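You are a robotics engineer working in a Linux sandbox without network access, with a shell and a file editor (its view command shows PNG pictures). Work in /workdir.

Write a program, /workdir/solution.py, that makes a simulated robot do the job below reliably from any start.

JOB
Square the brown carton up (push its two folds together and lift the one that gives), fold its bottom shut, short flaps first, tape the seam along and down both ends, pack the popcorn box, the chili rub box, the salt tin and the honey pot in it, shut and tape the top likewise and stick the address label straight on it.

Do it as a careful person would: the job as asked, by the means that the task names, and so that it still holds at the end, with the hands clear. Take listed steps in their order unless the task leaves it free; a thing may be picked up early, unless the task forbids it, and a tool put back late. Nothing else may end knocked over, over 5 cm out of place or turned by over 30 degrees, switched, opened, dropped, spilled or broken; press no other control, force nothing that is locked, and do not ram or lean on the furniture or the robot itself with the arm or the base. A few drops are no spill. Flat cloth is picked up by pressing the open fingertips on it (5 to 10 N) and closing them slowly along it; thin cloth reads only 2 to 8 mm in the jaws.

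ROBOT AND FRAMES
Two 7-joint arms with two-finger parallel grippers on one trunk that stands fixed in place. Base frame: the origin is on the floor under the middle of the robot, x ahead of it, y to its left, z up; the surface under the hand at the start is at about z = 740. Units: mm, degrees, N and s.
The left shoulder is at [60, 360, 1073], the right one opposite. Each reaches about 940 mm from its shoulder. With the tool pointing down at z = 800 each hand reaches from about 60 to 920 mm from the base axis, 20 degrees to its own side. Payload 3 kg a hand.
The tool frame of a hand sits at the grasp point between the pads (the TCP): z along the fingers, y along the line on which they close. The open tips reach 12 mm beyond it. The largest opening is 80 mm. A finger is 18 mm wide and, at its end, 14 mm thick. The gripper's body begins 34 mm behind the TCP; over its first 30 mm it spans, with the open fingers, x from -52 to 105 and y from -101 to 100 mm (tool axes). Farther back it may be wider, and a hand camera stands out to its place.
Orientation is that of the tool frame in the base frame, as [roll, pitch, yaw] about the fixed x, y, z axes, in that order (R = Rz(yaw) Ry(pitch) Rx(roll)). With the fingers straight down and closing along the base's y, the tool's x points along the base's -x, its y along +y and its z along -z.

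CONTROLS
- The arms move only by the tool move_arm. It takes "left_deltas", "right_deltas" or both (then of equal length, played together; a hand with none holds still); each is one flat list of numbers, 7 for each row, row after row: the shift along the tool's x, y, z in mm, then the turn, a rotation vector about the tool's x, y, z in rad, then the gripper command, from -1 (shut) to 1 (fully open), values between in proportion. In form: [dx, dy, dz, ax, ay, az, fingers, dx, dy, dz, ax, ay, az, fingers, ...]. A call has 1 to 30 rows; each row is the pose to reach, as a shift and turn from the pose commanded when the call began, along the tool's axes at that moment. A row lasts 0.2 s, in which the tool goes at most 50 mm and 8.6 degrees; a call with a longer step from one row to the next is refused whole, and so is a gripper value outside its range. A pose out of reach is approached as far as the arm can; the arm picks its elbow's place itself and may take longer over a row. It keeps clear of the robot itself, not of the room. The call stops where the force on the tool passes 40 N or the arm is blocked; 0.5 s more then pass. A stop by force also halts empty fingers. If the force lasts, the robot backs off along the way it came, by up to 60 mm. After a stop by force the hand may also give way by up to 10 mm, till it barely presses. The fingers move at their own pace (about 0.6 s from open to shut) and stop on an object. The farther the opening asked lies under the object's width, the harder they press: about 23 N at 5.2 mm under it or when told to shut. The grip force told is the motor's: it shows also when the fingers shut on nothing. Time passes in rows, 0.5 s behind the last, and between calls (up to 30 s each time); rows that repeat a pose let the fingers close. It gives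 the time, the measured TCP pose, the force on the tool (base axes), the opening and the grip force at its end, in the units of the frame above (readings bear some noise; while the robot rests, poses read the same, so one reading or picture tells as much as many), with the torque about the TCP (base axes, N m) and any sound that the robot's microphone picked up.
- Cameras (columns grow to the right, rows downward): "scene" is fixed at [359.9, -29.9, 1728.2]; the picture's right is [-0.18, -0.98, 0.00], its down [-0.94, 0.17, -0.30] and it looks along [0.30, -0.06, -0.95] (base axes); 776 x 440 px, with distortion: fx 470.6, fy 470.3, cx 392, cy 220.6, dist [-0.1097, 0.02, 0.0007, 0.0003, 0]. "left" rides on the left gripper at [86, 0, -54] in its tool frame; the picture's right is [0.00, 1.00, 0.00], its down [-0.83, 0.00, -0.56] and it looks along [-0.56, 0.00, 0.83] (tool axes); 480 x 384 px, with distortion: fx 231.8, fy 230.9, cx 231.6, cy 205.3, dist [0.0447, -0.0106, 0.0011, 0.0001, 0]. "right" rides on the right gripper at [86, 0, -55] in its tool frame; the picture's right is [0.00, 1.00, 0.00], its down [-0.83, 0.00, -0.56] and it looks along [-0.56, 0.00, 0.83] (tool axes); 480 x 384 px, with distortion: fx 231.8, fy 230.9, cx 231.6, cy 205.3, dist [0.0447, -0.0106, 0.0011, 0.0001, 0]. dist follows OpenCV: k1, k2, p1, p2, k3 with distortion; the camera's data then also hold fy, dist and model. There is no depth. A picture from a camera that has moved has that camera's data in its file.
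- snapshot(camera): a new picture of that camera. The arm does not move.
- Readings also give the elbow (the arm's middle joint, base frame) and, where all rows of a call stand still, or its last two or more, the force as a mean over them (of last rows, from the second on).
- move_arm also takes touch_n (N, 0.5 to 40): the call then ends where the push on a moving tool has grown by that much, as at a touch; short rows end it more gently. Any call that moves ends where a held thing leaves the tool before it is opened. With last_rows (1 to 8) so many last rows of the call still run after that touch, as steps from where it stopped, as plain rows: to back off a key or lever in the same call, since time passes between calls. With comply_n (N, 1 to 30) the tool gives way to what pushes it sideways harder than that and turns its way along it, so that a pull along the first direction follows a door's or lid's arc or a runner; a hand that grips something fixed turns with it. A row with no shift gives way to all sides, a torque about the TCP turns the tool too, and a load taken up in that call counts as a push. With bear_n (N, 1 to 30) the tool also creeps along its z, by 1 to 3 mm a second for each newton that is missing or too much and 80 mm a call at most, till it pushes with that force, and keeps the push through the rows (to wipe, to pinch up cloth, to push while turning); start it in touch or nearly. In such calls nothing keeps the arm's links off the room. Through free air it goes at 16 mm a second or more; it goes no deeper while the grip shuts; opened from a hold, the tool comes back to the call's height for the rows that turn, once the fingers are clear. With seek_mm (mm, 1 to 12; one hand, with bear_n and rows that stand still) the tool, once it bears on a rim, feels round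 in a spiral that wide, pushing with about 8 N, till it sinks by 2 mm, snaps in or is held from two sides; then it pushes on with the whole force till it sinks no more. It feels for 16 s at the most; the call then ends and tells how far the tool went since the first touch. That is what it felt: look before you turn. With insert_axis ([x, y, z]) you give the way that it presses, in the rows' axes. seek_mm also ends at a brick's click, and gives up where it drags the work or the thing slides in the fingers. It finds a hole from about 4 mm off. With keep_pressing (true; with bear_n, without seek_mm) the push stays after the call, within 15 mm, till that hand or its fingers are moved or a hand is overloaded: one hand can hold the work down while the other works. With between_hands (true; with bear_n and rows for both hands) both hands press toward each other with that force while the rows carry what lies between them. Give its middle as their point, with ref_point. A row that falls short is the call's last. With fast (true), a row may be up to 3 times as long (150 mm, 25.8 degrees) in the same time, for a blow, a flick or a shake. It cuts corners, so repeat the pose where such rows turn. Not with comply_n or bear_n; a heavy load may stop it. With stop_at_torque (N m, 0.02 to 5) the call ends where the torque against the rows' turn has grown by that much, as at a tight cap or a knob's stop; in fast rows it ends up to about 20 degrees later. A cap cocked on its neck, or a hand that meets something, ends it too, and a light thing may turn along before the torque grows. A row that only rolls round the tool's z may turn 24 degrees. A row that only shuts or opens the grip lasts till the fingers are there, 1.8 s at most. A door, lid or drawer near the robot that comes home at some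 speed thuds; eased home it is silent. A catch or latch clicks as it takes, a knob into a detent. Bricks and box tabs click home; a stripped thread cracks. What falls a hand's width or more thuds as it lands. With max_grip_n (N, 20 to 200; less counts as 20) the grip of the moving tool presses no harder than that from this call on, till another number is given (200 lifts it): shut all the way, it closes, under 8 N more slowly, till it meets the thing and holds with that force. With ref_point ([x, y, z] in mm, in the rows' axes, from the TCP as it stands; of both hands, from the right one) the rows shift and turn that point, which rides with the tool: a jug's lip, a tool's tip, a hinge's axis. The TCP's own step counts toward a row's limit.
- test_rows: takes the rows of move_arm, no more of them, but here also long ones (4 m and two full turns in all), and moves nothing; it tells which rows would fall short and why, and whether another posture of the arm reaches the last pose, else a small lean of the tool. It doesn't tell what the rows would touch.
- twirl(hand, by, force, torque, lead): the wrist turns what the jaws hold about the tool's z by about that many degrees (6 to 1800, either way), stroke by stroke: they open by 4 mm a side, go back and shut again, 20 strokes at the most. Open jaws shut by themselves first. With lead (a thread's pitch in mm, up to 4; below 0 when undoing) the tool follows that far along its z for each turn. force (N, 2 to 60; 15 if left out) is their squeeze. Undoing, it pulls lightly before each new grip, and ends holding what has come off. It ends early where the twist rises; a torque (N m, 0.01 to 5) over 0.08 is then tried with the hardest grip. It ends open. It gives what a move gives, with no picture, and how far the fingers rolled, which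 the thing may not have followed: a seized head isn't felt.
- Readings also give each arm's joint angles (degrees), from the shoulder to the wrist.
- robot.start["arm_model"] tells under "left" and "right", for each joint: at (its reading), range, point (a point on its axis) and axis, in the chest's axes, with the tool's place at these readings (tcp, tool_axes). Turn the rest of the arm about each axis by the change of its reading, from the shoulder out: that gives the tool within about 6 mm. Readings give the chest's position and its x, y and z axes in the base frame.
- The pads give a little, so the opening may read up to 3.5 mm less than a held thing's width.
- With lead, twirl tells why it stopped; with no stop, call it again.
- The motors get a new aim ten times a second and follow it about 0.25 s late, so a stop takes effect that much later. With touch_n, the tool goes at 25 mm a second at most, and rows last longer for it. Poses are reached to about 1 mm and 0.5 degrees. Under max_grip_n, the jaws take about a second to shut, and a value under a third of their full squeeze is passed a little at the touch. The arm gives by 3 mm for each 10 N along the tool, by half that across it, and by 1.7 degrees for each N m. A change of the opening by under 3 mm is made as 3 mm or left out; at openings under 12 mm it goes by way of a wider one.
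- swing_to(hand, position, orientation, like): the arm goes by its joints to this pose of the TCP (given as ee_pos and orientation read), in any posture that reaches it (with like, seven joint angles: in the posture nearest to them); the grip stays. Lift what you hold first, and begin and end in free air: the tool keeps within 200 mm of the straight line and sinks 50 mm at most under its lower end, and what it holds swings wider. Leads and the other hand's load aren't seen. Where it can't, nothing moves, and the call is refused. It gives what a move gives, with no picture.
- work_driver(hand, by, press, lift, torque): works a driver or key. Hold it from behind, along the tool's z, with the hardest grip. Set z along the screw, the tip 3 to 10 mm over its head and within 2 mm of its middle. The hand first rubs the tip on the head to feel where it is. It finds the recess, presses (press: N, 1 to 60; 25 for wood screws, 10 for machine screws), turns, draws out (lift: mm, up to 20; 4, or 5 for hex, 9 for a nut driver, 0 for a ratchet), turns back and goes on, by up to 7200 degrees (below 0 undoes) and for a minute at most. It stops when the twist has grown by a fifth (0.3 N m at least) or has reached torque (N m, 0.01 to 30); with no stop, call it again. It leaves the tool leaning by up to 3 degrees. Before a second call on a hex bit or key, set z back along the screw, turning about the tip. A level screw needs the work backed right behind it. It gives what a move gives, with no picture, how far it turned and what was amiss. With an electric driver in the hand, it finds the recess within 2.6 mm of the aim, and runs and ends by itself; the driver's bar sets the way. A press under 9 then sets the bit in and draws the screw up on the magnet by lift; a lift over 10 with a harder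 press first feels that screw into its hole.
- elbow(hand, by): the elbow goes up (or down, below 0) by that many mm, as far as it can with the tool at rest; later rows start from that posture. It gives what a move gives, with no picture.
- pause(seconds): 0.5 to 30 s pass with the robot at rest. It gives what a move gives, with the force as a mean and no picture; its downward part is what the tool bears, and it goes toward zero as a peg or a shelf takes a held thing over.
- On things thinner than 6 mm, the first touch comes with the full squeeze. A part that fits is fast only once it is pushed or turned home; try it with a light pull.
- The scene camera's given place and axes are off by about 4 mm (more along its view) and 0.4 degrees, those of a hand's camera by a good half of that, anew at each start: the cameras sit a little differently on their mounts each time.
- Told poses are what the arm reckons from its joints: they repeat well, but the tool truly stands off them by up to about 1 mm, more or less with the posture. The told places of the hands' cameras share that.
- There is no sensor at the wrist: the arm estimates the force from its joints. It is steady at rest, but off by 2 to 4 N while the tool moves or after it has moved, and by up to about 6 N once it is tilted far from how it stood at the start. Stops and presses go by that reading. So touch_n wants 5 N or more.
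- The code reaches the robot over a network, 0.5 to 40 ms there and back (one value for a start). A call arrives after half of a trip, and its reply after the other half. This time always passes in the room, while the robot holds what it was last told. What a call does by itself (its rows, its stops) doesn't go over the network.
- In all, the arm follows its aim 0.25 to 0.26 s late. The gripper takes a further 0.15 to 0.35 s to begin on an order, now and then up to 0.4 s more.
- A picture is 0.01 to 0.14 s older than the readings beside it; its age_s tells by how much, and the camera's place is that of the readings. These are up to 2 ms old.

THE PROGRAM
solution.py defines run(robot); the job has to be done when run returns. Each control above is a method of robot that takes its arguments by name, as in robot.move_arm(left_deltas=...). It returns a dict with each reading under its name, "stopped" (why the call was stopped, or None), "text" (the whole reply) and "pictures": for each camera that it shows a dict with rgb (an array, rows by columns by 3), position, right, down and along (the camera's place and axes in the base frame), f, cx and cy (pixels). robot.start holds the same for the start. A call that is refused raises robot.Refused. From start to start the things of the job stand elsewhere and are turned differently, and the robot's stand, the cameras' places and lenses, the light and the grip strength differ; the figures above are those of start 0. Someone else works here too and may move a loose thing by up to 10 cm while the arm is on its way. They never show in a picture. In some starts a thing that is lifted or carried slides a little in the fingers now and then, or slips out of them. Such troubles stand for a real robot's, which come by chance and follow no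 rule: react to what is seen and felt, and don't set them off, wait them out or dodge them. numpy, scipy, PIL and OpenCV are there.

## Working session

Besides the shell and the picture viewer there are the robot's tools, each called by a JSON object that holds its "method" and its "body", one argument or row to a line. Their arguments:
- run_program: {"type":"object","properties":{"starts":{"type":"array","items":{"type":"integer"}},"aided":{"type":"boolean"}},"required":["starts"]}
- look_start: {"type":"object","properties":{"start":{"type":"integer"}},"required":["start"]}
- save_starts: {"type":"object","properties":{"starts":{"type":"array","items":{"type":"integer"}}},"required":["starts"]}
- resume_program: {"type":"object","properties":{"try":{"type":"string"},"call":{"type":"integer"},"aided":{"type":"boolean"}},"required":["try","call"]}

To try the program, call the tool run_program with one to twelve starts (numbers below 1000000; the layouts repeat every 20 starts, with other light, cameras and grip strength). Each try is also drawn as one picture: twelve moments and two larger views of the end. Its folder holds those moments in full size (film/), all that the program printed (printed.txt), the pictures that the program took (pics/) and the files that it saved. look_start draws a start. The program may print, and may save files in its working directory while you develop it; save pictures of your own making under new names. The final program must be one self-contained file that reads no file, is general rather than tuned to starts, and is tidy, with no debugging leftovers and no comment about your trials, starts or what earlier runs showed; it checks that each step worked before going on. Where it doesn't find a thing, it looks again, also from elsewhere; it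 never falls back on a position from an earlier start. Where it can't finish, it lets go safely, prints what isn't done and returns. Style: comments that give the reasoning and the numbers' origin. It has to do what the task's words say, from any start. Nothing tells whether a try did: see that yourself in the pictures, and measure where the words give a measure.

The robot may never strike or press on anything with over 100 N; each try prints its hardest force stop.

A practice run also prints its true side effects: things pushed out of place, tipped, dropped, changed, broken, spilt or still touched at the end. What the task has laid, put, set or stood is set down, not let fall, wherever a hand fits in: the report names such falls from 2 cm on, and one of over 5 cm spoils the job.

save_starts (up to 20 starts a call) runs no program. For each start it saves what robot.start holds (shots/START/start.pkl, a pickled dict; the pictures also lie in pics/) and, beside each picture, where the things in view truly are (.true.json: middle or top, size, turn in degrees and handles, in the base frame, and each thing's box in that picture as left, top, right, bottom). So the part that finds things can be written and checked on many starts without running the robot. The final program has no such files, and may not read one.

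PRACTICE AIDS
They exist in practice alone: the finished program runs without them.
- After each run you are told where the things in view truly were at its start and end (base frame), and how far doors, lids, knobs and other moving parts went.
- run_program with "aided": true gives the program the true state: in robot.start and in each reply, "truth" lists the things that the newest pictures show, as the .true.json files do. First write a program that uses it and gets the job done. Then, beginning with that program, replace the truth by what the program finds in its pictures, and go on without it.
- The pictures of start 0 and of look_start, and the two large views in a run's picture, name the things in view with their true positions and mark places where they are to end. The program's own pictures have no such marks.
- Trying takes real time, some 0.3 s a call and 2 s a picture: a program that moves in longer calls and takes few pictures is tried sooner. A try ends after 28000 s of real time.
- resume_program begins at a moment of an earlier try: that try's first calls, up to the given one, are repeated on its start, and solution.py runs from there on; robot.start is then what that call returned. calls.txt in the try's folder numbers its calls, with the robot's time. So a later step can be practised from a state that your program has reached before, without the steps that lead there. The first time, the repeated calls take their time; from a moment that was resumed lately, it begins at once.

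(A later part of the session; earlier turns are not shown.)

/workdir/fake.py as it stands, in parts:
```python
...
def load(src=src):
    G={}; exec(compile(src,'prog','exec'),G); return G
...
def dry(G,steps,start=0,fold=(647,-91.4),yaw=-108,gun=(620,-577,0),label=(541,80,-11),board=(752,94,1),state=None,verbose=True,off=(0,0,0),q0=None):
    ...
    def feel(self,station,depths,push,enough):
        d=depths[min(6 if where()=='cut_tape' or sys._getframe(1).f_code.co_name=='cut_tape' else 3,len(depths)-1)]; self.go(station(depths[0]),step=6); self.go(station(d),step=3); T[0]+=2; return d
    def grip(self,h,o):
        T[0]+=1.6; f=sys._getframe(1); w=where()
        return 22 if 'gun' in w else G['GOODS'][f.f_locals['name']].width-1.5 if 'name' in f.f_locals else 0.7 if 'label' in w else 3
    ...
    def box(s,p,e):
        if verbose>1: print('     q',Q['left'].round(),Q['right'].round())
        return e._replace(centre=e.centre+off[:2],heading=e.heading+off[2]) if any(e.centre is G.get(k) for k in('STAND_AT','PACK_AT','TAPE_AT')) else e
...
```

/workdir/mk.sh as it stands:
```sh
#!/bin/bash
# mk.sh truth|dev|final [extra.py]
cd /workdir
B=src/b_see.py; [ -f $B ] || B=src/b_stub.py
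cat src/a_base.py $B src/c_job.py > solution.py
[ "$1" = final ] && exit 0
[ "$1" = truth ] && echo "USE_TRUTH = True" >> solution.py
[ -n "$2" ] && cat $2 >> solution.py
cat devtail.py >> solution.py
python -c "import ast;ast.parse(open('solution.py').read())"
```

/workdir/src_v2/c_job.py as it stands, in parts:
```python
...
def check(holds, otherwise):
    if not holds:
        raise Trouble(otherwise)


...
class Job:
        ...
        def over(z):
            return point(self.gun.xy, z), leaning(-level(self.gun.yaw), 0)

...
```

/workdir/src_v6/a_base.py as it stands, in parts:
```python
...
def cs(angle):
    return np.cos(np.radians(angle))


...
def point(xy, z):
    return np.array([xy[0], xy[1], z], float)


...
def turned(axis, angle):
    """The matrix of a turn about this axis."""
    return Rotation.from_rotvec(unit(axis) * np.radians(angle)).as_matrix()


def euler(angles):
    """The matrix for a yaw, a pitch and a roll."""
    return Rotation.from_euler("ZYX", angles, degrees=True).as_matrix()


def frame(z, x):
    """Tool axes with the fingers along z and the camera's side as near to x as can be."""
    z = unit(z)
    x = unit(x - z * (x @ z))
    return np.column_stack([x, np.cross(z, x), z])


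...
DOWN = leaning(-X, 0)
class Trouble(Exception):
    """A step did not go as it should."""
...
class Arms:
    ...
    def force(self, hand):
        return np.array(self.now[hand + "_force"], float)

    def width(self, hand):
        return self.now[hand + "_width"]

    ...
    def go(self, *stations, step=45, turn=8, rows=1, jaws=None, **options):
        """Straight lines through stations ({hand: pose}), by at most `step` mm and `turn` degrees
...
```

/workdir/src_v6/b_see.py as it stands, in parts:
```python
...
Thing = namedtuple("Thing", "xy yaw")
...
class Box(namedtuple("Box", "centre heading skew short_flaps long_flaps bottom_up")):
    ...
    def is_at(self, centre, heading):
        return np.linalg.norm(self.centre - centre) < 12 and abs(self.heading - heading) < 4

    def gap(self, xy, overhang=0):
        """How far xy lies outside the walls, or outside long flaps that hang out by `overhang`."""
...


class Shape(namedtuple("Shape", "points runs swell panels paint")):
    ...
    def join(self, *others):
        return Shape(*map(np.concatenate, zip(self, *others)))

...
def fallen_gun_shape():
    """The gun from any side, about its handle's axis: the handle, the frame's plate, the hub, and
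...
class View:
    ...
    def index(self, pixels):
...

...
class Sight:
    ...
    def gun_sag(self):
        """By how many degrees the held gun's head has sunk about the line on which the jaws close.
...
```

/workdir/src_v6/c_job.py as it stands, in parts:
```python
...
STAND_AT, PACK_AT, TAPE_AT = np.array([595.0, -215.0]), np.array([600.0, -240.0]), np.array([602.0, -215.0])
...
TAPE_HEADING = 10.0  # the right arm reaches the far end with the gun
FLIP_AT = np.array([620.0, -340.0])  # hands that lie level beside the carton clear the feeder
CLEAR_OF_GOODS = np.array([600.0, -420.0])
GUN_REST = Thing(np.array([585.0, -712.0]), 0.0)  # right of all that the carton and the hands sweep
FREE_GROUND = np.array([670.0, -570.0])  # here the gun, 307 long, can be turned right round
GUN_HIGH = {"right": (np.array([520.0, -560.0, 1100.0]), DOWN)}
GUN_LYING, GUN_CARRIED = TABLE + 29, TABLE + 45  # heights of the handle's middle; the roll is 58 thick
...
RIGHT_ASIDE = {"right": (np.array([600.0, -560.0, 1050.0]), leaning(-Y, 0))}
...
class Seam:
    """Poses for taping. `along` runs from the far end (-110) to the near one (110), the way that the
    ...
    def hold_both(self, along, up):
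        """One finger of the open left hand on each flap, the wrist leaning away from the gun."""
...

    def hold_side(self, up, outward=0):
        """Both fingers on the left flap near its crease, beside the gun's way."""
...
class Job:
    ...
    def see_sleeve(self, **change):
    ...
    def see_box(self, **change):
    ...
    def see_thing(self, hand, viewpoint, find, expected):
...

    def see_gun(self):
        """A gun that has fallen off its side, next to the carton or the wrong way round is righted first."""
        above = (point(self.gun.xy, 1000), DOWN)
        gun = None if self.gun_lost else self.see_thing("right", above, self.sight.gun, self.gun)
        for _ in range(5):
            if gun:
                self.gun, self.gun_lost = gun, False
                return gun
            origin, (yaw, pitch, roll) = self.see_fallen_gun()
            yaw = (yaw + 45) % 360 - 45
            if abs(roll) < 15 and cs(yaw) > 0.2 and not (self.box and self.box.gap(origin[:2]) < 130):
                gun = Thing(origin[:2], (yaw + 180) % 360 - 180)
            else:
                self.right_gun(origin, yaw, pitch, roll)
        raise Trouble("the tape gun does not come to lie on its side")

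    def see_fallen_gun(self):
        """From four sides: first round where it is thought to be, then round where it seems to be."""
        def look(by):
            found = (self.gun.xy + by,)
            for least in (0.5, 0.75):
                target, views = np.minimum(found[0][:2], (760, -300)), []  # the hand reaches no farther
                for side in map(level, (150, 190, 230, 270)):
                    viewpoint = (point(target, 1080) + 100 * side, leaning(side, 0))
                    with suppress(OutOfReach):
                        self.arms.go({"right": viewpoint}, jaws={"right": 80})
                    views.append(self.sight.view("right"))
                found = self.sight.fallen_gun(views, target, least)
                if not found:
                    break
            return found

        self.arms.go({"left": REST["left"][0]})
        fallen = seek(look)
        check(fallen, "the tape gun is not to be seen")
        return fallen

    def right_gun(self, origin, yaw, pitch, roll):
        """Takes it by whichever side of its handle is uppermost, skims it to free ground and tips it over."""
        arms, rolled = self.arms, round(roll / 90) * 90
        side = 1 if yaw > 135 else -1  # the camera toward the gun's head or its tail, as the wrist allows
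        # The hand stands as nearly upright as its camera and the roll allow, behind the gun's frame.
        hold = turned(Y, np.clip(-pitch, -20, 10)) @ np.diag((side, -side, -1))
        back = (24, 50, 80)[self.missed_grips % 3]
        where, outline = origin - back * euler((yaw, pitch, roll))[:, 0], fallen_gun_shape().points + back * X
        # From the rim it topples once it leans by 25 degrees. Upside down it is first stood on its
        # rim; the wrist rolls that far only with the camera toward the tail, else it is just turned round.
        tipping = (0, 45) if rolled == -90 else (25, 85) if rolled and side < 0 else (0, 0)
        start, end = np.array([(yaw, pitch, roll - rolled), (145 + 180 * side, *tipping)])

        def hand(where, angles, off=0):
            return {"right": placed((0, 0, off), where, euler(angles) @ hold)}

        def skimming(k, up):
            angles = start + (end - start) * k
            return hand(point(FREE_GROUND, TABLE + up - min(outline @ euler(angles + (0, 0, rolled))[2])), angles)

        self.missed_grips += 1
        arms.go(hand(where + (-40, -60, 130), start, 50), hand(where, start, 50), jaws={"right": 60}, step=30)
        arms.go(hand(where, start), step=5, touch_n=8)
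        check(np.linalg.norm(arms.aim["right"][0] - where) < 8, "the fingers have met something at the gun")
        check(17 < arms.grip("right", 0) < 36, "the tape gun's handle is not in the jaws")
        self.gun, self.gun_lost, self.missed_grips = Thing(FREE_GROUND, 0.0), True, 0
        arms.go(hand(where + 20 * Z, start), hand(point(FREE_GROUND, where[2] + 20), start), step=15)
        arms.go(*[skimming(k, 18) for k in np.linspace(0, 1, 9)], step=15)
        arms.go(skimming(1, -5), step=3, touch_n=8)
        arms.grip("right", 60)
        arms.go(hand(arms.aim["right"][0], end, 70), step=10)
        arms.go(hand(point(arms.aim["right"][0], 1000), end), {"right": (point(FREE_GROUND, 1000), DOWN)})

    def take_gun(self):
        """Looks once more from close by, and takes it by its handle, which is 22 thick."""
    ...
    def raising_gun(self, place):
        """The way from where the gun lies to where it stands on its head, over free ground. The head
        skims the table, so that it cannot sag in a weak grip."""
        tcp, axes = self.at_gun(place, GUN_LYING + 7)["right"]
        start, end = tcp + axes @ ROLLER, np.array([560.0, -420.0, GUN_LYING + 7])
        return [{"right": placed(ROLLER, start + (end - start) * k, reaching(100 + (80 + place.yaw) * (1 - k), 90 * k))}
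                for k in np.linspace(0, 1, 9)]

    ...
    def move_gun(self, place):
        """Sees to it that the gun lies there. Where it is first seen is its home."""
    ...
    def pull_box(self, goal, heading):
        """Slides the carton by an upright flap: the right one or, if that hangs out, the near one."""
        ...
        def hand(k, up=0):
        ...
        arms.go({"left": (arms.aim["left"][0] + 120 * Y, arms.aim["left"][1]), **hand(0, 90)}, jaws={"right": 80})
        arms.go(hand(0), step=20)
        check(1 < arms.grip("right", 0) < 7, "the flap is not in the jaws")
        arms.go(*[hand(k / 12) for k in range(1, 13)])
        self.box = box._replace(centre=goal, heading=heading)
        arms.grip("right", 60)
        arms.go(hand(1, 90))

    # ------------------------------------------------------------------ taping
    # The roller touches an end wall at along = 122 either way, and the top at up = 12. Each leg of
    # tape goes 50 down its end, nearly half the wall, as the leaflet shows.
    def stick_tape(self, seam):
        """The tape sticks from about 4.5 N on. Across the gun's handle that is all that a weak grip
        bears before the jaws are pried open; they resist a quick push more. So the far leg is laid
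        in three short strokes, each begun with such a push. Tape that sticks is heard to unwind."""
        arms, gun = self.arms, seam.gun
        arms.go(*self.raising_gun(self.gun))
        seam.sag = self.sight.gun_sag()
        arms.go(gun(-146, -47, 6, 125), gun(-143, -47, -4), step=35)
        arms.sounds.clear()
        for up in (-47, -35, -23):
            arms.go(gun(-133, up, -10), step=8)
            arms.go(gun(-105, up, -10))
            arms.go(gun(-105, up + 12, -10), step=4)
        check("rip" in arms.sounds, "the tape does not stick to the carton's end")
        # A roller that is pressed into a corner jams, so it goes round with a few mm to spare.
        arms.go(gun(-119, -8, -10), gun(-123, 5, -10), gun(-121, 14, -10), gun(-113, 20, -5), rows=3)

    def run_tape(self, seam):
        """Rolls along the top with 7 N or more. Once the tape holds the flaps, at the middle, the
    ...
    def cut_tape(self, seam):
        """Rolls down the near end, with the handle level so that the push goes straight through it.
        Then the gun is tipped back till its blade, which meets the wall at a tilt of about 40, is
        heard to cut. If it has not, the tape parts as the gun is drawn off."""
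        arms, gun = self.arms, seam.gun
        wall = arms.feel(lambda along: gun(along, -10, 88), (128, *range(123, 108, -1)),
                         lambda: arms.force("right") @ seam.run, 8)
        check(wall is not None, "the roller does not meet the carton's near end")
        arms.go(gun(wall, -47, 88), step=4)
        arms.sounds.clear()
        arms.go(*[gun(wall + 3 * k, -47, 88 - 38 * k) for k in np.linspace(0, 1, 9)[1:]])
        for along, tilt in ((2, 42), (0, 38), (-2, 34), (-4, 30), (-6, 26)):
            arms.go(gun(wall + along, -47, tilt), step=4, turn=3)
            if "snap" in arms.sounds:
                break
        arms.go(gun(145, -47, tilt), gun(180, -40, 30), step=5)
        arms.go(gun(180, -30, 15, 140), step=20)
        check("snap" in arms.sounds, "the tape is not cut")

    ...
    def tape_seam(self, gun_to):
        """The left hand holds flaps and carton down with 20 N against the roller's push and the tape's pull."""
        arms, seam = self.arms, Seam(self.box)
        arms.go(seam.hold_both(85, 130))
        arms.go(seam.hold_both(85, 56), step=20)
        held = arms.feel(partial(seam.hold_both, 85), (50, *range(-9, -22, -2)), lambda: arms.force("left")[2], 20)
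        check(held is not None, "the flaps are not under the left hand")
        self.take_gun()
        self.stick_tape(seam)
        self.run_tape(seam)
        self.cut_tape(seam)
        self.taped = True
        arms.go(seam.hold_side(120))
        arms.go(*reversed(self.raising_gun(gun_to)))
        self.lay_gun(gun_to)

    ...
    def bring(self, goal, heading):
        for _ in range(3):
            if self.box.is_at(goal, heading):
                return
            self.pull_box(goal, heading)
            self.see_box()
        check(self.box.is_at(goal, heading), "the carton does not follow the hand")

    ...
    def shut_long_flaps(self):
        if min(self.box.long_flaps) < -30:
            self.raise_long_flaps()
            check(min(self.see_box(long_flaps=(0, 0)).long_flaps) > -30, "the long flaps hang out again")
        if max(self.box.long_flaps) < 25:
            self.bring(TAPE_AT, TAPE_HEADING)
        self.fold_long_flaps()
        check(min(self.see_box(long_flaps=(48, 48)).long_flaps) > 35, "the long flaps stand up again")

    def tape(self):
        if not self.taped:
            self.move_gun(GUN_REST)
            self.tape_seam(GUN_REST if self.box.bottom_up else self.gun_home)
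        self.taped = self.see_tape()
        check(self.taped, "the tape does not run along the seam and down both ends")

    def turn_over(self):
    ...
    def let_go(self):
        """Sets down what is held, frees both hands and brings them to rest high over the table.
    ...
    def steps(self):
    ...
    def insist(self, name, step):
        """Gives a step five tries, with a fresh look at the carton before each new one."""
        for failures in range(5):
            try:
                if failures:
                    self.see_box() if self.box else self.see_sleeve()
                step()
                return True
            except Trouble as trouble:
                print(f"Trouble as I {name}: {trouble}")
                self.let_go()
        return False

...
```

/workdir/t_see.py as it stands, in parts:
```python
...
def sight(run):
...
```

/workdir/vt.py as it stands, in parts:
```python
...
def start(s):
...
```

View /workdir/runs/085_start64/film.png

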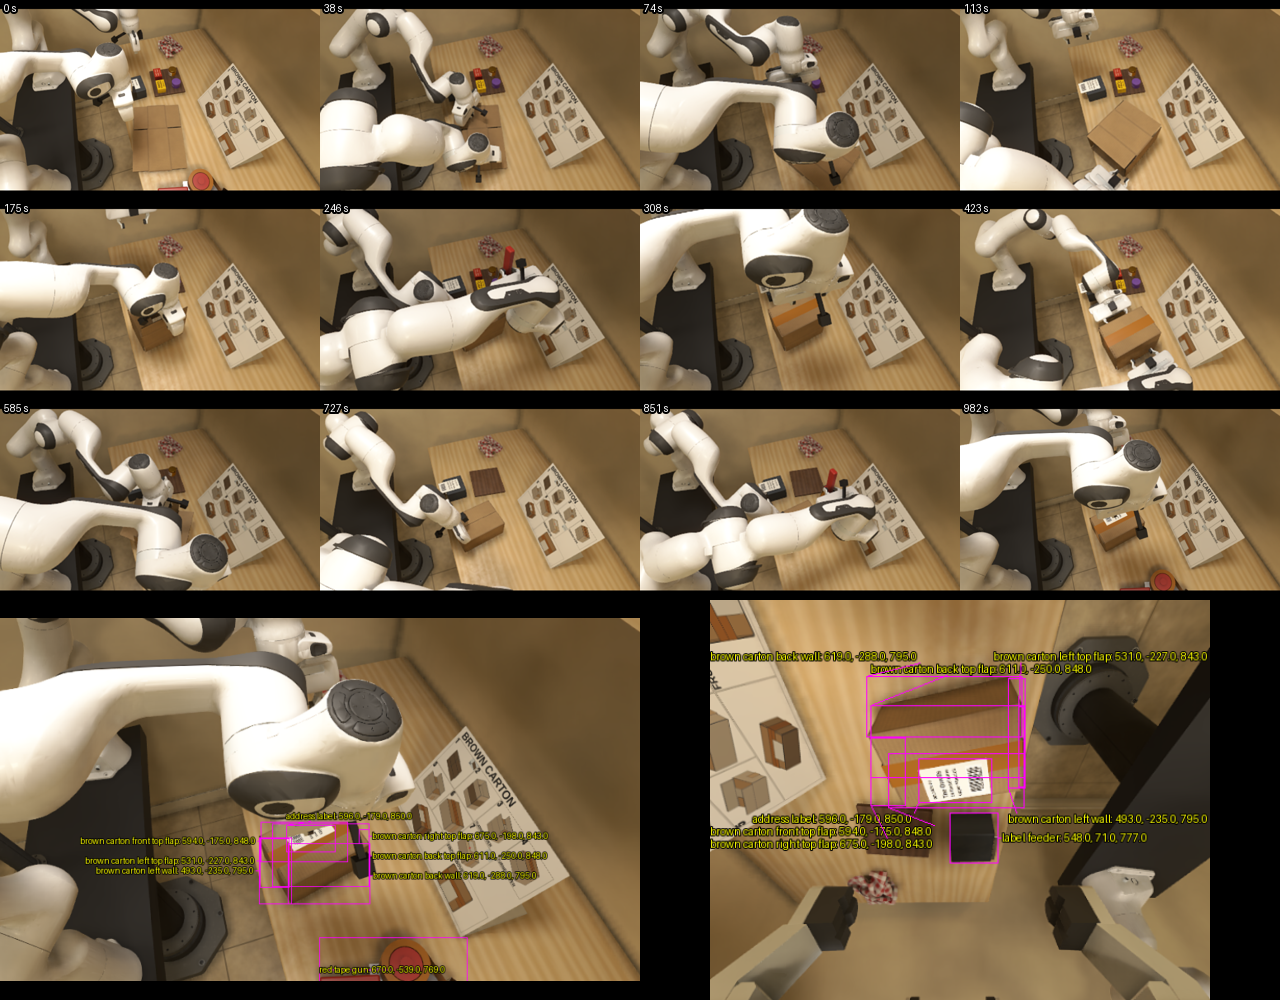

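```bash
cd /workdir && for d in runs/077_start* runs/085_start*; do echo -n "$(basename $d) "; grep -m1 "grip right 2" $d/log.txt | awk '{printf "%s ", $4}'; grep -E "feel cut_tape|sag" $d/log.txt | sed -E 's/ +feel cut_tape/ w/; s/\(.*//; s/ +sag/ s/' | tr '\n' ' '; echo; done; grep -n -A8 "feel run_tape -11" runs/085_start64/log.txt | head -40 | cut -c1-140; grep -B1 -A12 "cut_tape None" runs/085_start64/log.txt | head -16 | cut -c1-160
```

```text
077_start41 27.2  s 0.0 
077_start48 36.8  s 0.0  w 121   s -0.25  w 123  
077_start64 21.1  s 14.5  w 123   s 18.75  s 18.5  s 18.25  s 18.5  s 3.0  w 123  
077_start65 35.9  s 0.25  w 119   s 1.25  w 123  
077_start71 34.3  s -0.25 
077_start73 31.2  s -0.5  w 118   s 0.0  w 122  
077_start75 41.5  s 0.25  w 119   s 0.25  w 123  
077_start76 36.3  s -0.75  w 120   s -1.25  w 123  
077_start77 33.1  s 1.0  w 121   s 0.75  w 120  
077_start78 28.0  s 3.0  w 121   s 1.5  w 121  
077_start79 41.0  s 0.5  w 122   s 4.75  w 120  
077_start82 41.9  s 0.5  w 123   s 0.0  w 122  
085_start103 37.3  s 0.5  w 123   s 0.25  w 123  
085_start104 40.2  s -0.5  w 122   s 0.0  w 122  
085_start106 26.5  s 0.25  w 123   s 0.5  w 122  
085_start107 25.2  s 0.75  w 121   s 0.5  w 121  
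085_start109 26.7  s 1.0  w 121   s 18.75  s 1.0  w 120  
085_start114 28.0  s 0.5  w 120   s 0.0  w 123  
085_start41 27.2  s 0.5  w 122   s 18.5  s -0.25  w 122  
085_start46 41.6  s -1.0  s -1.25  w 122   s 0.0  w 120  
085_start47 23.1  s 1.75  w 123  
085_start50 28.8  s 0.25  w 123   s 0.5  w 122  
085_start64 20.9  s 0.75  w None   s 0.75  w 122   s 1.0  w None   s 3.5  w 122  
085_start71 33.8  s 0.5  w 123   s 4.5  w 121  
45:   feel run_tape -11 (9.1,14.2,17.4)
46-    . [134] cut_tape:1191 L (-1.3,2.4,15.3) R (-6.2,-2.7,-3) 80.0 22.9 
47-    . [135] cut_tape:1191 L (1.1,0.8,15.4) R (-11.5,-3.9,-2.7) 80.0 22.9 rip
48-    . [136] cut_tape:1191 L (4,0.3,14.7) R (-12.2,-4,-1.8) 80.0 22.9 
49-    . [137] cut_tape:1191 L (4,0.9,14.6) R (-11,-3.4,-1.4) 80.0 23.0 
50-    . [138] cut_tape:1191 L (4.8,-0.1,13.8) R (-11.4,-2.2,-0.9) 80.0 23.4 
51-    . [139] cut_tape:1191 L (4.3,0.8,14.6) R (-11.9,-2.6,-0.7) 80.0 23.5 
52-    . [140] cut_tape:1191 L (4.3,0.6,14.8) R (-11.1,-2.4,-1.7) 80.0 23.8 
53-    . [141] cut_tape:1191 L (4.4,0.6,14.5) R (-12.5,-3.7,-1.3) 80.0 24.0 
--
159:   feel run_tape -11 (8.7,14.1,17.9)
160-    . [415] cut_tape:1191 L (-4.8,5.7,19.7) R (-5.5,-3.2,-1.4) 79.7 22.7 rip
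161-    . [416] cut_tape:1191 L (1.7,3.3,16.9) R (-12.1,-4.5,-0.7) 79.5 22.7 
162-    . [417] cut_tape:1191 L (2.5,2.7,16.8) R (-12.5,-4.6,-0.5) 79.5 22.9 
163-    . [418] cut_tape:1191 L (2.3,2.6,16.4) R (-11.9,-4.4,-0.1) 79.5 23.2 
164-    . [419] cut_tape:1191 L (2.5,2.6,16.8) R (-13,-4.5,0.1) 79.5 23.2 
165-    . [420] cut_tape:1191 L (2.5,2.6,16.6) R (-10.4,-4.4,-0.3) 79.5 23.7 
166-    . [421] cut_tape:1191 L (2.7,2.1,16.4) R (-11.7,-4.3,0.5) 79.5 23.8 
167-    . [422] cut_tape:1191 L (2.5,2.5,16.6) R (-10.5,-3.5,-0.8) 79.5 24.3 
--
199:   feel run_tape -11 (9.4,14.8,18.3)
200-    . [485] cut_tape:1191 L (-5.4,5,18.9) R (-3.4,-1,-2.4) 79.5 22.2 
201-    . [486] cut_tape:1191 L (-0.9,3.2,18.2) R (-10.8,-1.9,-2) 79.5 22.2 rip
202-    . [487] cut_tape:1191 L (0.1,2.9,18.2) R (-12,-2.3,-1.9) 79.5 22.2 
203-   feel cut_tape 122 (7.4,8.7)
204-    . [488] cut_tape:1194 L (0.3,3.3,18.1) R (-13,-3.6,1.5) 79.5 22.2 rip, rip
205-    . [489] cut_tape:1196 L (0.1,2.8,18.3) R (-2.2,-3.7,-3.6) 79.5 22.2 snap, rip
206-    . [490] cut_tape:1198 L (0.9,2.5,17.8) R (-2.9,-1.8,-1.7) 79.5 22.2 
207-    . [491] cut_tape:1201 L (-0.3,3.4,18.9) R (-2.6,-1.9,-0.8) 79.5 22.2 
    . [149] cut_tape:1191 L (3.7,1.5,15.2) R (-11.2,-3.5,-1.4) 79.8 25.9 
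   feel cut_tape None (5.4,6.1,4.8,5,5.6,4.8,6.4,6.3,6.4,4.5,5.8,5.5,6.1,5.8,5.1)
LET GO Trouble("the roller does not meet the carton's near end")
    . [150] let_go:1453 L (4.8,0.1,15.6) R (-3.9,-0.8,-2) 79.8 26.1 rip, snap
[166] d15 box  ((605.1,-213.1),11.2,-1.4,(90,90),(90,90),True) ERR (1.2,-0.6,0.2,-0.8,-3.6,-2.5,-0.5,-0.3) s[0.71]
      q (28,24,12,66,4,82,-52) (-29,-4,25,100,13,84,-96) aimerr ['(-0.1,-0.2,0.5)', '(0,0.3,0)']
[168] d16 gun  ((595.5,-715.5),-1.1) ERR (-1.5,-1.5,-1.1) s[1.0]
   feel tape_seam -15 (12,14.9,18,20.8)
[177] d17 gun  ((595,-714.5),-1.1) ERR (-2,-0.5,-1.1) s[0.98]
   grip right 22.1 21.0
    . [181] stick_tape:1156 L (-1,1.6,21.9) R (-3.3,-1.6,-1.9) 80.0 22.1 
   sag 0.75
    . [183] stick_tape:1158 L (-1,1.6,21.9) R (-2.6,-2.7,-1) 80.0 22.1 
    . [184] stick_tape:1161 L (-1,2.6,22.1) R (-3.4,-2,-0.6) 80.0 22.1 
--
    . [430] cut_tape:1191 L (3.1,2.5,16.6) R (-11.3,-5.5,-2.7) 79.5 26.1 
```

```bash
cd /workdir && grep -H "STOP.*held thing" runs/077_start*/log.txt runs/085_start*/log.txt | sed -E 's/runs.//; s/.log.txt: +/ /; s/: the held.*//' ; grep -E "fallen" runs/082_start*/log.txt | sed -E 's/runs.082_//; s/.log.txt://; s/TRUE.*//' | awk 'NR%2==0' | cut -c1-90 | head -40; cat x7.py; sed -n 1,200p t_right.py
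```

```text
077_start41 [113] stick_tape:1061 STOP row 8 (right hand)
077_start48 [208] take_good:1173 STOP row 4 (left hand)
077_start48 [286] stow_good:1186 STOP row 7 (left hand)
077_start48 [401] lay_gun:789 STOP row 10 (right hand)
077_start65 [361] lay_gun:789 STOP row 11 (right hand)
077_start71 [113] stick_tape:1061 STOP row 9 (right hand)
077_start77 [323] stick_tape:1058 STOP row 7 (right hand)
085_start109 [241] take_good:1270 STOP row 7 (left hand)
085_start109 [264] stow_good:1283 STOP row 4 (left hand)
085_start114 [241] stow_good:1283 STOP row 5 (left hand)
085_start46 [254] take_good:1270 STOP row 4 (left hand)
085_start46 [275] take_good:1270 STOP row 6 (left hand)
085_start46 [314] take_good:1270 STOP row 8 (left hand)
085_start46 [356] stow_good:1283 STOP row 4 (left hand)
085_start47 [108] stick_tape:1156 STOP row 8 (right hand)
085_start47 [389] stick_tape:1156 STOP row 17 (right hand)
085_start71 [202] take_good:1270 STOP row 4 (left hand)
start41[56] d11 fallen ((855,-359.1,764.6),(-93,-4,-179)) 
start41[92] d18 fallen ((855,-359.1,764.6),(-93,-4,-179)) 
start41[128] d25 fallen ((855,-359.1,764.6),(-93,-4,-179)) 
start41[164] d32 fallen ((855,-359.1,764.6),(-93,-4,-179)) 
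start41[200] d39 fallen ((855,-359.1,764.6),(-93,-4,-179)) 
start48[50] d8 fallen ((509,-483.1,784.1),(-12,-26,-90)) 
start48[115] d19 fallen ((674.1,-394.9,775),(-28,3,-177)) 
start48[151] d26 fallen ((680.7,-584.3,833.2),(-33,47,90)) 
start65[85] d15 fallen ((566.5,-401.2,791.8),(-26,-21,-90)) 
start71[58] d11 fallen None 
start71[74] d13 fallen ((879.7,-149.7,764),(-102,-3,177)) 
start71[111] d20 fallen None 
start71[127] d22 fallen ((879.7,-149.7,764),(-102,-3,177)) 
start71[164] d29 fallen None 
start71[180] d31 fallen ((879.7,-149.7,764),(-102,-3,177)) 
start71[217] d38 fallen None 
start71[233] d40 fallen ((879.7,-149.7,764),(-102,-3,177)) 
start71[270] d47 fallen None 
start71[286] d49 fallen ((879.7,-149.7,764),(-102,-3,177)) 
start73[56] d11 fallen ((890.6,-345.5,764),(-94,-3,177)) 
start73[91] d18 fallen ((890.6,-345.5,764),(-94,-3,177)) 
start73[126] d25 fallen ((890.6,-345.5,764),(-94,-3,177)) 
start73[161] d32 fallen ((890.6,-345.5,764),(-94,-3,177)) 
start73[196] d39 fallen ((890.6,-345.5,764),(-94,-3,177)) 
start77[114] d19 fallen ((811.4,-424.9,764),(-121,-3,177)) 
start77[146] d24 fallen ((692.4,-583,764),(-35,-3,177)) 
start77[182] d31 fallen ((687,-589.5,849.8),(-34,25,-90)) 
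start82[56] d11 fallen ((800.2,-324.2,791.8),(-93,-21,-90)) 
TRACE=('stick_tape','cut_tape','run_tape')
def ends(job,tag='ends'):
    a=job.arms; s=Seam(job.box)
    with suppress(OutOfReach):
        a.go({h:(s.top+e*d+v*70+80*Z,leaning(v,12)) for h,e,d,v in(("left",s.run,215,s.left),("right",-s.run,200,-s.left))})
    dev.SAVE('mark',[job.sight.picture(h) for h in HANDS],tag=tag,box=tuple(job.box))
def experiment(robot):
    job=Job(robot); job.box=Box(np.array([603.1,-216.2]),10.,0.,(90,90),(90,90),True)
    a=job.arms; a.opening['right']=0; seam=Seam(job.box)
    a.aim['left']=seam.hold_both(85,-15)['left']; a.aim.update(job.at_gun(Thing(np.array([585.1,-714.3]),-1.),GUN_CARRIED))
    job.stick_tape(seam); job.run_tape(seam); job.cut_tape(seam)
    a.go({"right": (np.array([520.0, -450.0, 1150.0]), frame(seam.left, Z)), **seam.hold_side(120)}); a.go(GUN_HIGH); job.lay_gun(GUN_REST)
    job.see_box(); ends(job)
from fake import *
cases=[((780,-290,794),(-156,-20,-90)),((885,-265,842),(-143,45,-90)),((600,-540,790),(173,-20,-90)),((680,-600,830),(170,50,-90)),((680,-600,769),(179,0,0)),((680,-600,769),(179,0,180)),((640,-700,769),(20,0,180)),((640,-700,790),(20,-20,-90)),((700,-450,790),(90,-20,-90)),((700,-650,790),(120,-10,90)),((700,-650,790),(-60,-10,90)),((600,-450,790),(-90,-20,-90)),((780,-330,769),(-130,0,0))]
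for ey in [int(a) for a in sys.argv[1:]]:
  print(ey)
  for o,ang in cases:
    G=load(); G['ENDYAW']=ey
    def state(j,G):
        G['Sight'].fallen_gun=lambda s,v:(np.array(o,float),np.array(ang,float)); j.gun=G['Thing'](np.minimum(o[:2],(640,-400)),0.)
        j.steps=lambda:[('r',j.right_gun)]
    out,Q=dry(G,[0],state=state,verbose=0,q0={h:G['REST'][h][1] for h in('left','right')})
    print(' ',o,ang,' | '.join(f'{k[:3]} c{v[0]:.0f} m{v[2]:.0f}{v[3]} o{v[4]:.0f}{v[5]}' for k,v in out[0][1].items() if k!='see_fallen_gun'),Q['right'].round())
```

```bash
cd /workdir && ls runs/077_start41 | head -30 | tr '\n' ' '; python - <<'E'
import glob,pickle,dev,numpy as np
for r in('077_start41','077_start71','077_start77','077_start48','077_start65'):
    last=None
    for f in sorted(glob.glob(f'runs/{r}/d*.pkl')):
        d=pickle.load(open(f,'rb')); T=d.get('T') or {}
        if 'red tape gun' in T:
            g=T['red tape gun']; k=(tuple(np.round(g['centre'],-1)),g['yaw'],g.get('tilt'))
            if k!=last and (g.get('tilt',0)>5 or g['centre'][1]>-650): print(r,f[-14:],g['centre'],g['yaw'],g.get('tilt'),g.get('handles'))
            last=k
d=pickle.load(open(sorted(glob.glob('runs/085_start47/d*fallen.pkl'))[-1],'rb'))
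for k,v in d['T'].items():
    if 'carton' not in k: print({a:b for a,b in v.items() if a in('name','centre','size','yaw','tilt','foot_top_z')})
E
python - <<'E'
import json,glob
for i in range(0,20,3):
    for f in glob.glob(f'/workdir/shots/{i}/pics/*scene.true.json'):
        print(i,[(t['name'],t['centre'],t.get('size'),t['yaw']) for t in json.load(open(f))['things'] if not any(w in t['name'] for w in('carton','box','tin','pot','label','board','gun'))])
E
```

```text
calls.txt d000_cal.pkl d001_gun.pkl d002_gun.pkl d003_gun.pkl d004_cal.pkl d005_sleeve.pkl d006_sleeve.pkl d007_sleeve.pkl d008_sleeve.pkl d009_box.pkl d010_box.pkl d011_box.pkl d012_box.pkl d013_gun.pkl d014_gun.pkl d015_box.pkl d016_gun.pkl d017_gun.pkl d018_gun.pkl d019_gun.pkl d020_gun.pkl d021_box.pkl d022_gun.pkl d023_gun.pkl d024_gun.pkl d025_gun.pkl d026_gun.pkl d027_box.pkl d028_gun.pkl 077_start41 1/d001_gun.pkl [651.0, -591.0, 769.0] 15.0 0 [[565.0, -632.0, 769.0]]
077_start41 1/d015_box.pkl [745.0, -306.0, 794.0] -156.0 90 [[832.0, -269.0, 786.0]]
077_start71 1/d001_gun.pkl [651.0, -590.0, 769.0] -2.0 0 [[557.0, -604.0, 769.0]]
077_start71 1/d016_gun.pkl [858.0, -284.0, 818.0] -143.0 90 [[919.0, -239.0, 875.0]]
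077_start77 7/d001_gun.pkl [635.0, -585.0, 769.0] 2.0 0 [[542.0, -606.0, 769.0]]
077_start77 7/d045_gun.pkl [597.0, -577.0, 769.0] -38.0 0 [[513.0, -533.0, 769.0]]
077_start77 7/d052_gun.pkl [642.0, -585.0, 769.0] 1.0 0 [[549.0, -604.0, 769.0]]
077_start48 8/d001_gun.pkl [650.0, -574.0, 769.0] -5.0 0 [[556.0, -583.0, 769.0]]
077_start48 8/d056_gun.pkl [626.0, -583.0, 769.0] -1.0 0 [[532.0, -597.0, 769.0]]
077_start48 8/d058_gun.pkl [650.0, -576.0, 769.0] -6.0 0 [[556.0, -585.0, 769.0]]
077_start65 5/d001_gun.pkl [655.0, -557.0, 769.0] 0.0 0 [[561.0, -575.0, 769.0]]
077_start65 5/d048_gun.pkl [637.0, -587.0, 769.0] 9.0 0 [[547.0, -618.0, 769.0]]
077_start65 5/d050_gun.pkl [655.0, -560.0, 769.0] 0.0 0 [[562.0, -577.0, 769.0]]
{'name': 'popcorn box', 'centre': [610.0, -239.0, 764.0], 'size': [72.0, 50.0, 38.0], 'yaw': -171.0, 'tilt': 3, 'foot_top_z': [743.0, 785.0]}
{'name': 'chili rub box', 'centre': [601.0, -189.0, 761.0], 'size': [72.0, 46.0, 32.0], 'yaw': -170.0, 'tilt': 3, 'foot_top_z': [743.0, 779.0]}
{'name': 'salt tin', 'centre': [611.0, -236.0, 803.0], 'size': [53.0, 53.0, 40.0], 'yaw': -143.0, 'tilt': 3, 'foot_top_z': [781.0, 825.0]}
{'name': 'honey pot', 'centre': [603.0, -184.0, 800.0], 'size': [49.0, 49.0, 46.0], 'yaw': -157.0, 'tilt': 3, 'foot_top_z': [776.0, 825.0]}
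{'name': 'address label', 'centre': [537.0, 69.0, 815.0], 'size': [76.0, 114.0, 0.0], 'yaw': -103.0, 'tilt': 0, 'foot_top_z': [814.0, 816.0]}
{'name': 'red tape gun', 'centre': [546.0, -406.0, 789.0], 'size': [307.0, 125.0, 58.0], 'yaw': -139.0, 'tilt': 90, 'foot_top_z': [676.0, 903.0]}
{'name': 'label feeder', 'centre': [562.0, 63.0, 777.0], 'size': [120.0, 118.0, 75.0], 'yaw': -103.0, 'tilt': 0, 'foot_top_z': [740.0, 815.0]}
0 []
3 []Traceback (most recent call last):
  File "<stdin>", line 4, in <module>
KeyError: 'yaw'
```

```bash
cd /workdir && python - <<'E'
s=open('src/c_job.py').read()
def rep(a,b):
    global s
    assert s.count(a)==1,(s.count(a),a)
    s=s.replace(a,b)
rep('''CLEAR_OF_GOODS = np.array([600.0, -420.0])
''','''CLEAR_OF_GOODS = np.array([600.0, -420.0])
CLEAR_OF_GUN = np.array([602.0, -145.0])  # as far left as the feeder and the goods' board allow
''')
a=s.index('    def see_gun(self):'); b=s.index('    def see_fallen_gun')
s=s[:a]+'''    def see_gun(self):
        """A gun that has fallen off its side, next to the carton or the wrong way round is righted first."""
        above = (point(self.gun.xy, 1000), DOWN)
        gun = None if self.gun_lost else self.see_thing("right", above, self.sight.gun, self.gun)
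        for _ in range(6):
            if gun:
                self.gun, self.gun_lost = gun, False
                return gun
            origin, (yaw, pitch, roll) = self.see_fallen_gun()
            yaw = (yaw + 45) % 360 - 45
            crowded = self.box and self.box.gap(origin[:2]) < 130  # the hand's body needs that much room
            if crowded and origin[1] < self.box.centre[1] and not self.box.is_at(CLEAR_OF_GUN, TAPE_HEADING):
                self.bring(CLEAR_OF_GUN, TAPE_HEADING)
            elif crowded or abs(roll) > 15 or cs(yaw) < 0.2:
                self.right_gun(origin, yaw, pitch, roll)
            else:
                gun = Thing(origin[:2], (yaw + 180) % 360 - 180)
        raise Trouble("the tape gun does not come to lie on its side")

'''+s[b:]
rep('''        """Takes it by whichever side of its handle is uppermost, skims it to free ground and tips it over."""
''','''        """Takes it from above, skims it to free ground and tips it over. If it stands on its roll,
        the roll's top is easiest to get at; else, and after a miss, it is taken along its handle."""
''')
rep('''        # The hand stands as nearly upright as its camera and the roll allow, behind the gun's frame.
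        hold = turned(Y, np.clip(-pitch, -20, 10)) @ np.diag((side, -side, -1))
        back = (24, 50, 80)[self.missed_grips % 3]
        where, outline = origin - back * euler((yaw, pitch, roll))[:, 0], fallen_gun_shape().points + back * X
''','''        hold = turned(Y, np.clip(-pitch, -20, 5)) @ np.diag((side, -side, -1))  # as upright as the camera allows
        spots = [((74.5, -14, -2), 54)] * (rolled == -90) + [(-back * X, 25) for back in (24, 50, 80)]
        spot, thickness = spots[self.missed_grips % len(spots)]
        where, outline = origin + euler((yaw, pitch, roll)) @ spot, fallen_gun_shape().points - spot
''')
rep('''hand(where, start, 50), jaws={"right": 60}, step=30)''','''hand(where, start, 50), jaws={"right": 80}, step=30)''')
rep('''        check(17 < arms.grip("right", 0) < 36, "the tape gun's handle is not in the jaws")
''','''        check(abs(arms.grip("right", 0) - thickness) < 10, "the tape gun is not in the jaws")
''')
rep('''        arms.grip("right", 60)
        arms.go(hand(arms.aim["right"][0], end, 70), step=10)''','''        arms.grip("right", 80)
        arms.go(hand(arms.aim["right"][0], end, 70), step=10)''')
rep('''    # ------------------------------------------------------------------ taping
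''','''    def hold_flaps(self, seam, along):
        """Presses both long flaps shut with 20 N. Returns how far up the fingers then are."""
        arms = self.arms
        arms.go(seam.hold_both(along, 130), jaws={"left": 80})
        arms.go(seam.hold_both(along, 56), step=20)
        up = arms.feel(partial(seam.hold_both, along), (50, *range(-9, -22, -2)), lambda: arms.force("left")[2], 20)
        check(up is not None, "the flaps are not under the left hand")
        return up

    def slide_box(self, goal, heading):
        """With its flaps folded, the carton is slid under the fingers that press them."""
        self.arms.go(RIGHT_ASIDE)
        up = self.hold_flaps(Seam(self.box), 40)
        self.box = self.box._replace(centre=goal, heading=heading)
        self.arms.go(Seam(self.box).hold_both(40, up), step=8, turn=2)
        self.arms.go(Seam(self.box).hold_both(40, 130), step=20)

    # ------------------------------------------------------------------ taping
''')
rep('''    def stick_tape(self, seam):
''','''    def allow_for_sag(self, seam):
        seam.sag = self.sight.gun_sag()
        check(seam.sag < 15, "the tape gun has turned in the jaws")

    def stick_tape(self, seam):
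''')
rep('''        seam.sag = self.sight.gun_sag()
        arms.go(gun(-146, -47, 6, 125), gun(-143, -47, -4), step=35)
''','''        self.allow_for_sag(seam)
        arms.go(gun(-146, -47, 6, 125), gun(-143, -47, -4), step=35)
        self.allow_for_sag(seam)
''')
rep('''        wall = arms.feel(lambda along: gun(along, -10, 88), (128, *range(123, 108, -1)),
                         lambda: arms.force("right") @ seam.run, 8)
''','''        # A weak grip gives before 8 N are reached, so each 0.1 mm that the jaws are pried counts as 1 N.
        wall = arms.feel(lambda along: gun(along, -10, 88), (128, *range(123, 108, -1)),
                         lambda: arms.force("right") @ seam.run + 10 * arms.width("right"), 8)
''')
rep('''        """The left hand holds flaps and carton down with 20 N against the roller's push and the tape's pull."""
        arms, seam = self.arms, Seam(self.box)
        arms.go(seam.hold_both(85, 130))
        arms.go(seam.hold_both(85, 56), step=20)
        held = arms.feel(partial(seam.hold_both, 85), (50, *range(-9, -22, -2)), lambda: arms.force("left")[2], 20)
        check(held is not None, "the flaps are not under the left hand")
''','''        """The left hand holds flaps and carton down against the roller's push and the tape's pull."""
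        arms, seam = self.arms, Seam(self.box)
        self.hold_flaps(seam, 85)
''')
rep('''            self.pull_box(goal, heading)
            self.see_box()
''','''            move = self.slide_box if min(self.box.long_flaps) > 25 else self.pull_box
            move(goal, heading)
            self.see_box()
''')
rep('''        if max(self.box.long_flaps) < 25:
            self.bring(TAPE_AT, TAPE_HEADING)
''','''        if max(self.box.long_flaps) < 25:
            self.bring(TAPE_AT, TAPE_HEADING)
''')
rep('''    def tape(self):
        if not self.taped:
''','''    def tape(self):
        if self.gun_lost:
            self.move_gun(GUN_REST)
            self.see_box()
        self.bring(TAPE_AT, TAPE_HEADING)
        if not self.taped:
''')
rep('''five tries, with a fresh look at the carton before each new one."""
        for failures in range(5):''','''seven tries, with a fresh look at the carton before each new one."""
        for failures in range(7):''')
rep("np.array([560.0, -420.0, GUN_LYING + 7])","np.array([560.0, -450.0, GUN_LYING + 7])")
open('src/c_job.py','w').write(s)
E
awk 'length>120 {print FILENAME": "FNR": "length}' src/c_job.py
grep -h " box " runs/085_start*/log.txt runs/077_start*/log.txt | grep -E "\(9[0-9],90\)|\(90,90\),\(4|\(90,90\),\(5|\(90,90\),\(3" | sed -E 's/.*box  \(\(([-0-9.]+),([-0-9.]+)\),([-0-9.]+),.*/\1 \2 \3/' | python -c "
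import sys,numpy as np
A=np.loadtxt(sys.stdin); d=np.hypot(A[:,0]-602,A[:,1]+215); print(len(A),np.percentile(d,[50,90,97,100]),np.percentile(A[:,2],[0,5,50,95,100]))"
grep -h "cut_tape:1191" runs/085_start{47,107,106}/log.txt | awk '{print $8}' | tr '\n' ' '
cat > t_right.py <<'E'
from fake import *
cases=[((578,-378,791),(221,-21,-90)),((778,-291,792),(204,-21,-90)),((885,-265,842),(217,45,-90)),((600,-540,790),(173,-20,-90)),((680,-600,850),(-35,25,-90)),((680,-600,769),(179,0,0)),((680,-600,769),(179,0,180)),((640,-700,769),(20,0,180)),((640,-700,790),(20,-20,-90)),((700,-450,790),(90,-20,-90)),((600,-450,790),(270,-20,-90)),((800,-324,792),(267,-21,-90)),((860,-300,792),(220,-21,-90)),((509,-483,792),(-12,-21,-90))]
for o,ang in cases:
    G=load()
    def state(j,G):
        def r():
            G['Arms'].grip=lambda s,h,w: 54 if ang[2]==-90 else 25
            j.arms.go({'right':(G['point'](np.minimum(o[:2],(760,-300)),1080)-100*G['Y'],G['leaning'](-G['Y'],0))}); j.right_gun(np.array(o,float),*ang)
        j.steps=lambda:[('r',r)]
    out,Q=dry(G,[0],state=state,verbose=0,q0={h:G['REST'][h][1] for h in('left','right')}) if 0 else (None,None)
    try:
        import fake,traceback
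        old=traceback.extract_stack
        def ex():
            s=old(); f=traceback.FrameSummary('prog',0,'pre'); return [f]+list(s)
        fake.traceback.extract_stack=ex
        out,Q=dry(G,[0],state=state,verbose=0,q0={h:G['REST'][h][1] for h in('left','right')})
    finally: traceback.extract_stack=old
    print(' ',o,ang,' | '.join(f'{k[:3]} c{v[0]:.0f} m{v[2]:.0f}{v[3]} o{v[4]:.0f}{v[5]}' for k,v in out[0][1].items() if k!='pre'),Q['right'].round())
for up in(True,False):
    G=load()
    def state(j,G):
        j.box=G['Box'](G['TAPE_AT'],10.,0.,(90,90),(48,48),up); P=G['partial']
        j.steps=lambda:[('a',j.see_box),('b',P(j.bring,G['CLEAR_OF_GUN'],10.)),('c',P(j.bring,G['TAPE_AT'],10.)),('d',j.tape)]; j.gun=G['GUN_REST']
    dry(G,range(4),state=state,label=(513,25,14),q0={h:G['REST'][h][1] for h in('left','right')})
E
export OMP_NUM_THREADS=1; python t_right.py
```

```text
156 [ 2.15289718  4.96677928  7.09564654 24.30514349] [ 7.8    9.175 10.3   11.525 12.6  ]
80.0 80.0 80.0 80.0 80.0 80.0 79.8 79.8 79.8 79.8 79.9 79.9 79.9 79.9 79.9   (578, -378, 791) (221, -21, -90) rig c580 m24r2 o34r12table [-50.  24.  36. 101. -16.  60.  -9.]
  (778, -291, 792) (204, -21, -90) rig c577 m25r2 o34r12table [-49.  24.  35. 101. -16.  60.  -9.]
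  (885, -265, 842) (217, 45, -90) rig c580 m28r6 o-7r0leaf [-43.  23.  27. 101. -12.  59. -12.]
  (600, -540, 790) (173, -20, -90) rig c580 m21r2 o34r12table [-52.  25.  37. 101. -17.  60.  -8.]
  (680, -600, 850) (-35, 25, -90) rig c580 m41r4 o32r0table [-25.  21.   7. 102.  -3.  58. -17.]
  (680, -600, 769) (179, 0, 0) rig c580 m50r2 o52r0table [-26.  21.   8. 101.  -3.  58. -17.]
  (680, -600, 769) (179, 0, 180) rig c580 m50r2 o49r0table [-26.  21.   8. 101.  -3.  58. -17.]
  (640, -700, 769) (20, 0, 180) rig c580 m48r4 o21r0table [-17.  20.  -3. 102.   1.  58. -20.]
  (640, -700, 790) (20, -20, -90) rig c580 m45r4 o34r0table [-12.  21.  -8. 101.   3.  58. -21.]
  (700, -450, 790) (90, -20, -90) rig c580 m58r2 o34r0table [-11.  21.  -9. 101.   4.  58. -21.]
  (600, -450, 790) (270, -20, -90) rig c580 m32r2 o34r12table [-46.  23.  30. 101. -13.  59. -11.]
  (800, -324, 792) (267, -21, -90) rig c580 m31r7 o1r0leaf [-45.  23.  29. 101. -13.  59. -11.]
  (860, -300, 792) (220, -21, -90) rig c578 m2r4 o1r0leaf [-48.  24.  33. 101. -15.  59. -10.]
  (509, -483, 792) (-12, -21, -90) rig c580 m28r4 o34r0table [-43.  23.  28. 101. -12.  59. -11.]
0 t=7 watch c183 m42l4
1 t=29 slide_box c205 m42l4 | hold_flaps c165 m43l4 | watch c184 m55l4
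2 t=51 slide_box c165 m43l4 | hold_flaps c229 m55l7 | watch c174 m41l4
3 t=154 look c214 m41l4 | hold_flaps c192 m47l4 | take_gun c199 m51l7 | stick_tape c57 m33r4 | run_tape c21(24, 0) m11r4 | cut_tape c102 m12r4 | tape_seam c195 m42r4 | lay_gun c350 m58r2 | watch c184 m41l4 | see_tape c120 m36r4
0 t=7 watch c183 m54l4
1 t=28 slide_box c217 m47l2 | hold_flaps c178 m46l2 | watch c184 m58r4
2 t=50 slide_box c178 m45l2 | hold_flaps c240 m54l2 | watch c177 m54l4
3 t=153 look c214 m55l4 | hold_flaps c194 m48l2 | take_gun c211 m48l2 | stick_tape c59 m28r4 | run_tape c21(24, 0) m16r4 | cut_tape c107 m17r4 | tape_seam c195 m42r4 | lay_gun c295 m58r4 | watch c184 m53r4 | see_tape c128 m42r4
```

```bash
cd /workdir && for s in 47 107 106 109 114 41; do grep -h "cut_tape:1191" runs/085_start$s/log.txt | awk '{print $9}' | tr '\n' ' '; echo; done
cat > x9.py <<'E'
TRACE=('right_gun','slide_box')
def experiment(robot):
    import dev,os,re
    j=Job(robot); a=j.arms; x=robot.start['right_ee_pos']; seed=int(abs(x[0]*10+x[1]*7)); rng=np.random.default_rng(seed); dev.log('cwd',os.getcwd(),seed)
    full=seed%4==0
    K=list(rng.permutation([0.88,1.0,1.25,1.5,1.75,2.0,2.3])[:3-full]); back=[rng.choice([0.9,1.0])]; tape_seam=Job.tape_seam; raising=Job.raising_gun
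    def drop(stations):
        a.go(*stations,step=35); a.go({'right':a.aim['right']},rows=6,jaws={'right':36})
        a.now['text']+='(right hand): the held thing left'; raise Trouble('imitated')
    def seam_(self,to):
        seam=Seam(j.box)
        if K and not(full and j.box.bottom_up):
            k=K.pop(); dev.log('drop',k,j.box.bottom_up); j.hold_flaps(seam,85); j.take_gun(); P=j.raising_gun(j.gun)
            if k<=1: drop(P[:1+int(round(8*k))])
            Q=[P[-1],seam.gun(-146,-47,6,125),seam.gun(-143,-47,-4)]; n=int(k-1e-6); p0,p1=Q[n-1]['right'][0],Q[n]['right'][0]
            drop(P+Q[1:n]+[{'right':(p0+(p1-p0)*(k-n),Q[n]['right'][1])}])
        if back and not(full and j.box.bottom_up):
            back.pop(); dev.log('drop back'); j.hold_flaps(seam,85); j.take_gun(); j.stick_tape(seam); j.run_tape(seam); j.cut_tape(seam); j.taped=True
            a.go(seam.hold_side(120)); drop([j.raising_gun(to)[-1]])
        tape_seam(self,to)
    Job.tape_seam=seam_
    for name,step in j.steps()[:17 if full else 6]:
        bad=0
        for n in range(9):
            try:
                if n: j.see_box() if j.box else j.see_sleeve()
                step(); break
            except Trouble as t:
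                bad=0 if 'imitated' in str(t) else bad+1
                if bad>=(3 if 'tape' in name else 5) or 'not to be seen' in str(t): print('GIVE UP',name,t); return
                j.let_go()
    print('ok',full)
E
./mk.sh dev x9.py; python - <<'E'
import pickle,glob
for i in range(20):
    s=pickle.load(open(f'/workdir/shots/{i}/start.pkl','rb')); x=s['right_ee_pos']; print(i,int(abs(x[0]*10+x[1]*7))%4,end=' | ')
E
```

```text
22.1 22.1 
22.0 22.0 22.0 22.0 22.0 22.0 22.0 22.0 
22.2 22.2 22.2 22.2 22.2 
22.3 22.3 22.3 22.3 22.0 22.0 22.0 22.0 22.0 
22.0 22.0 22.0 22.0 22.0 22.0 22.0 
22.1 22.1 22.1 22.1 22.1 22.1 
0 0 | 1 3 | 2 3 | 3 0 | 4 0 | 5 3 | 6 1 | 7 3 | 8 1 | 9 2 | 10 1 | 11 2 | 12 1 | 13 3 | 14 3 | 15 1 | 16 3 | 17 2 | 18 1 | 19 0 | 
```

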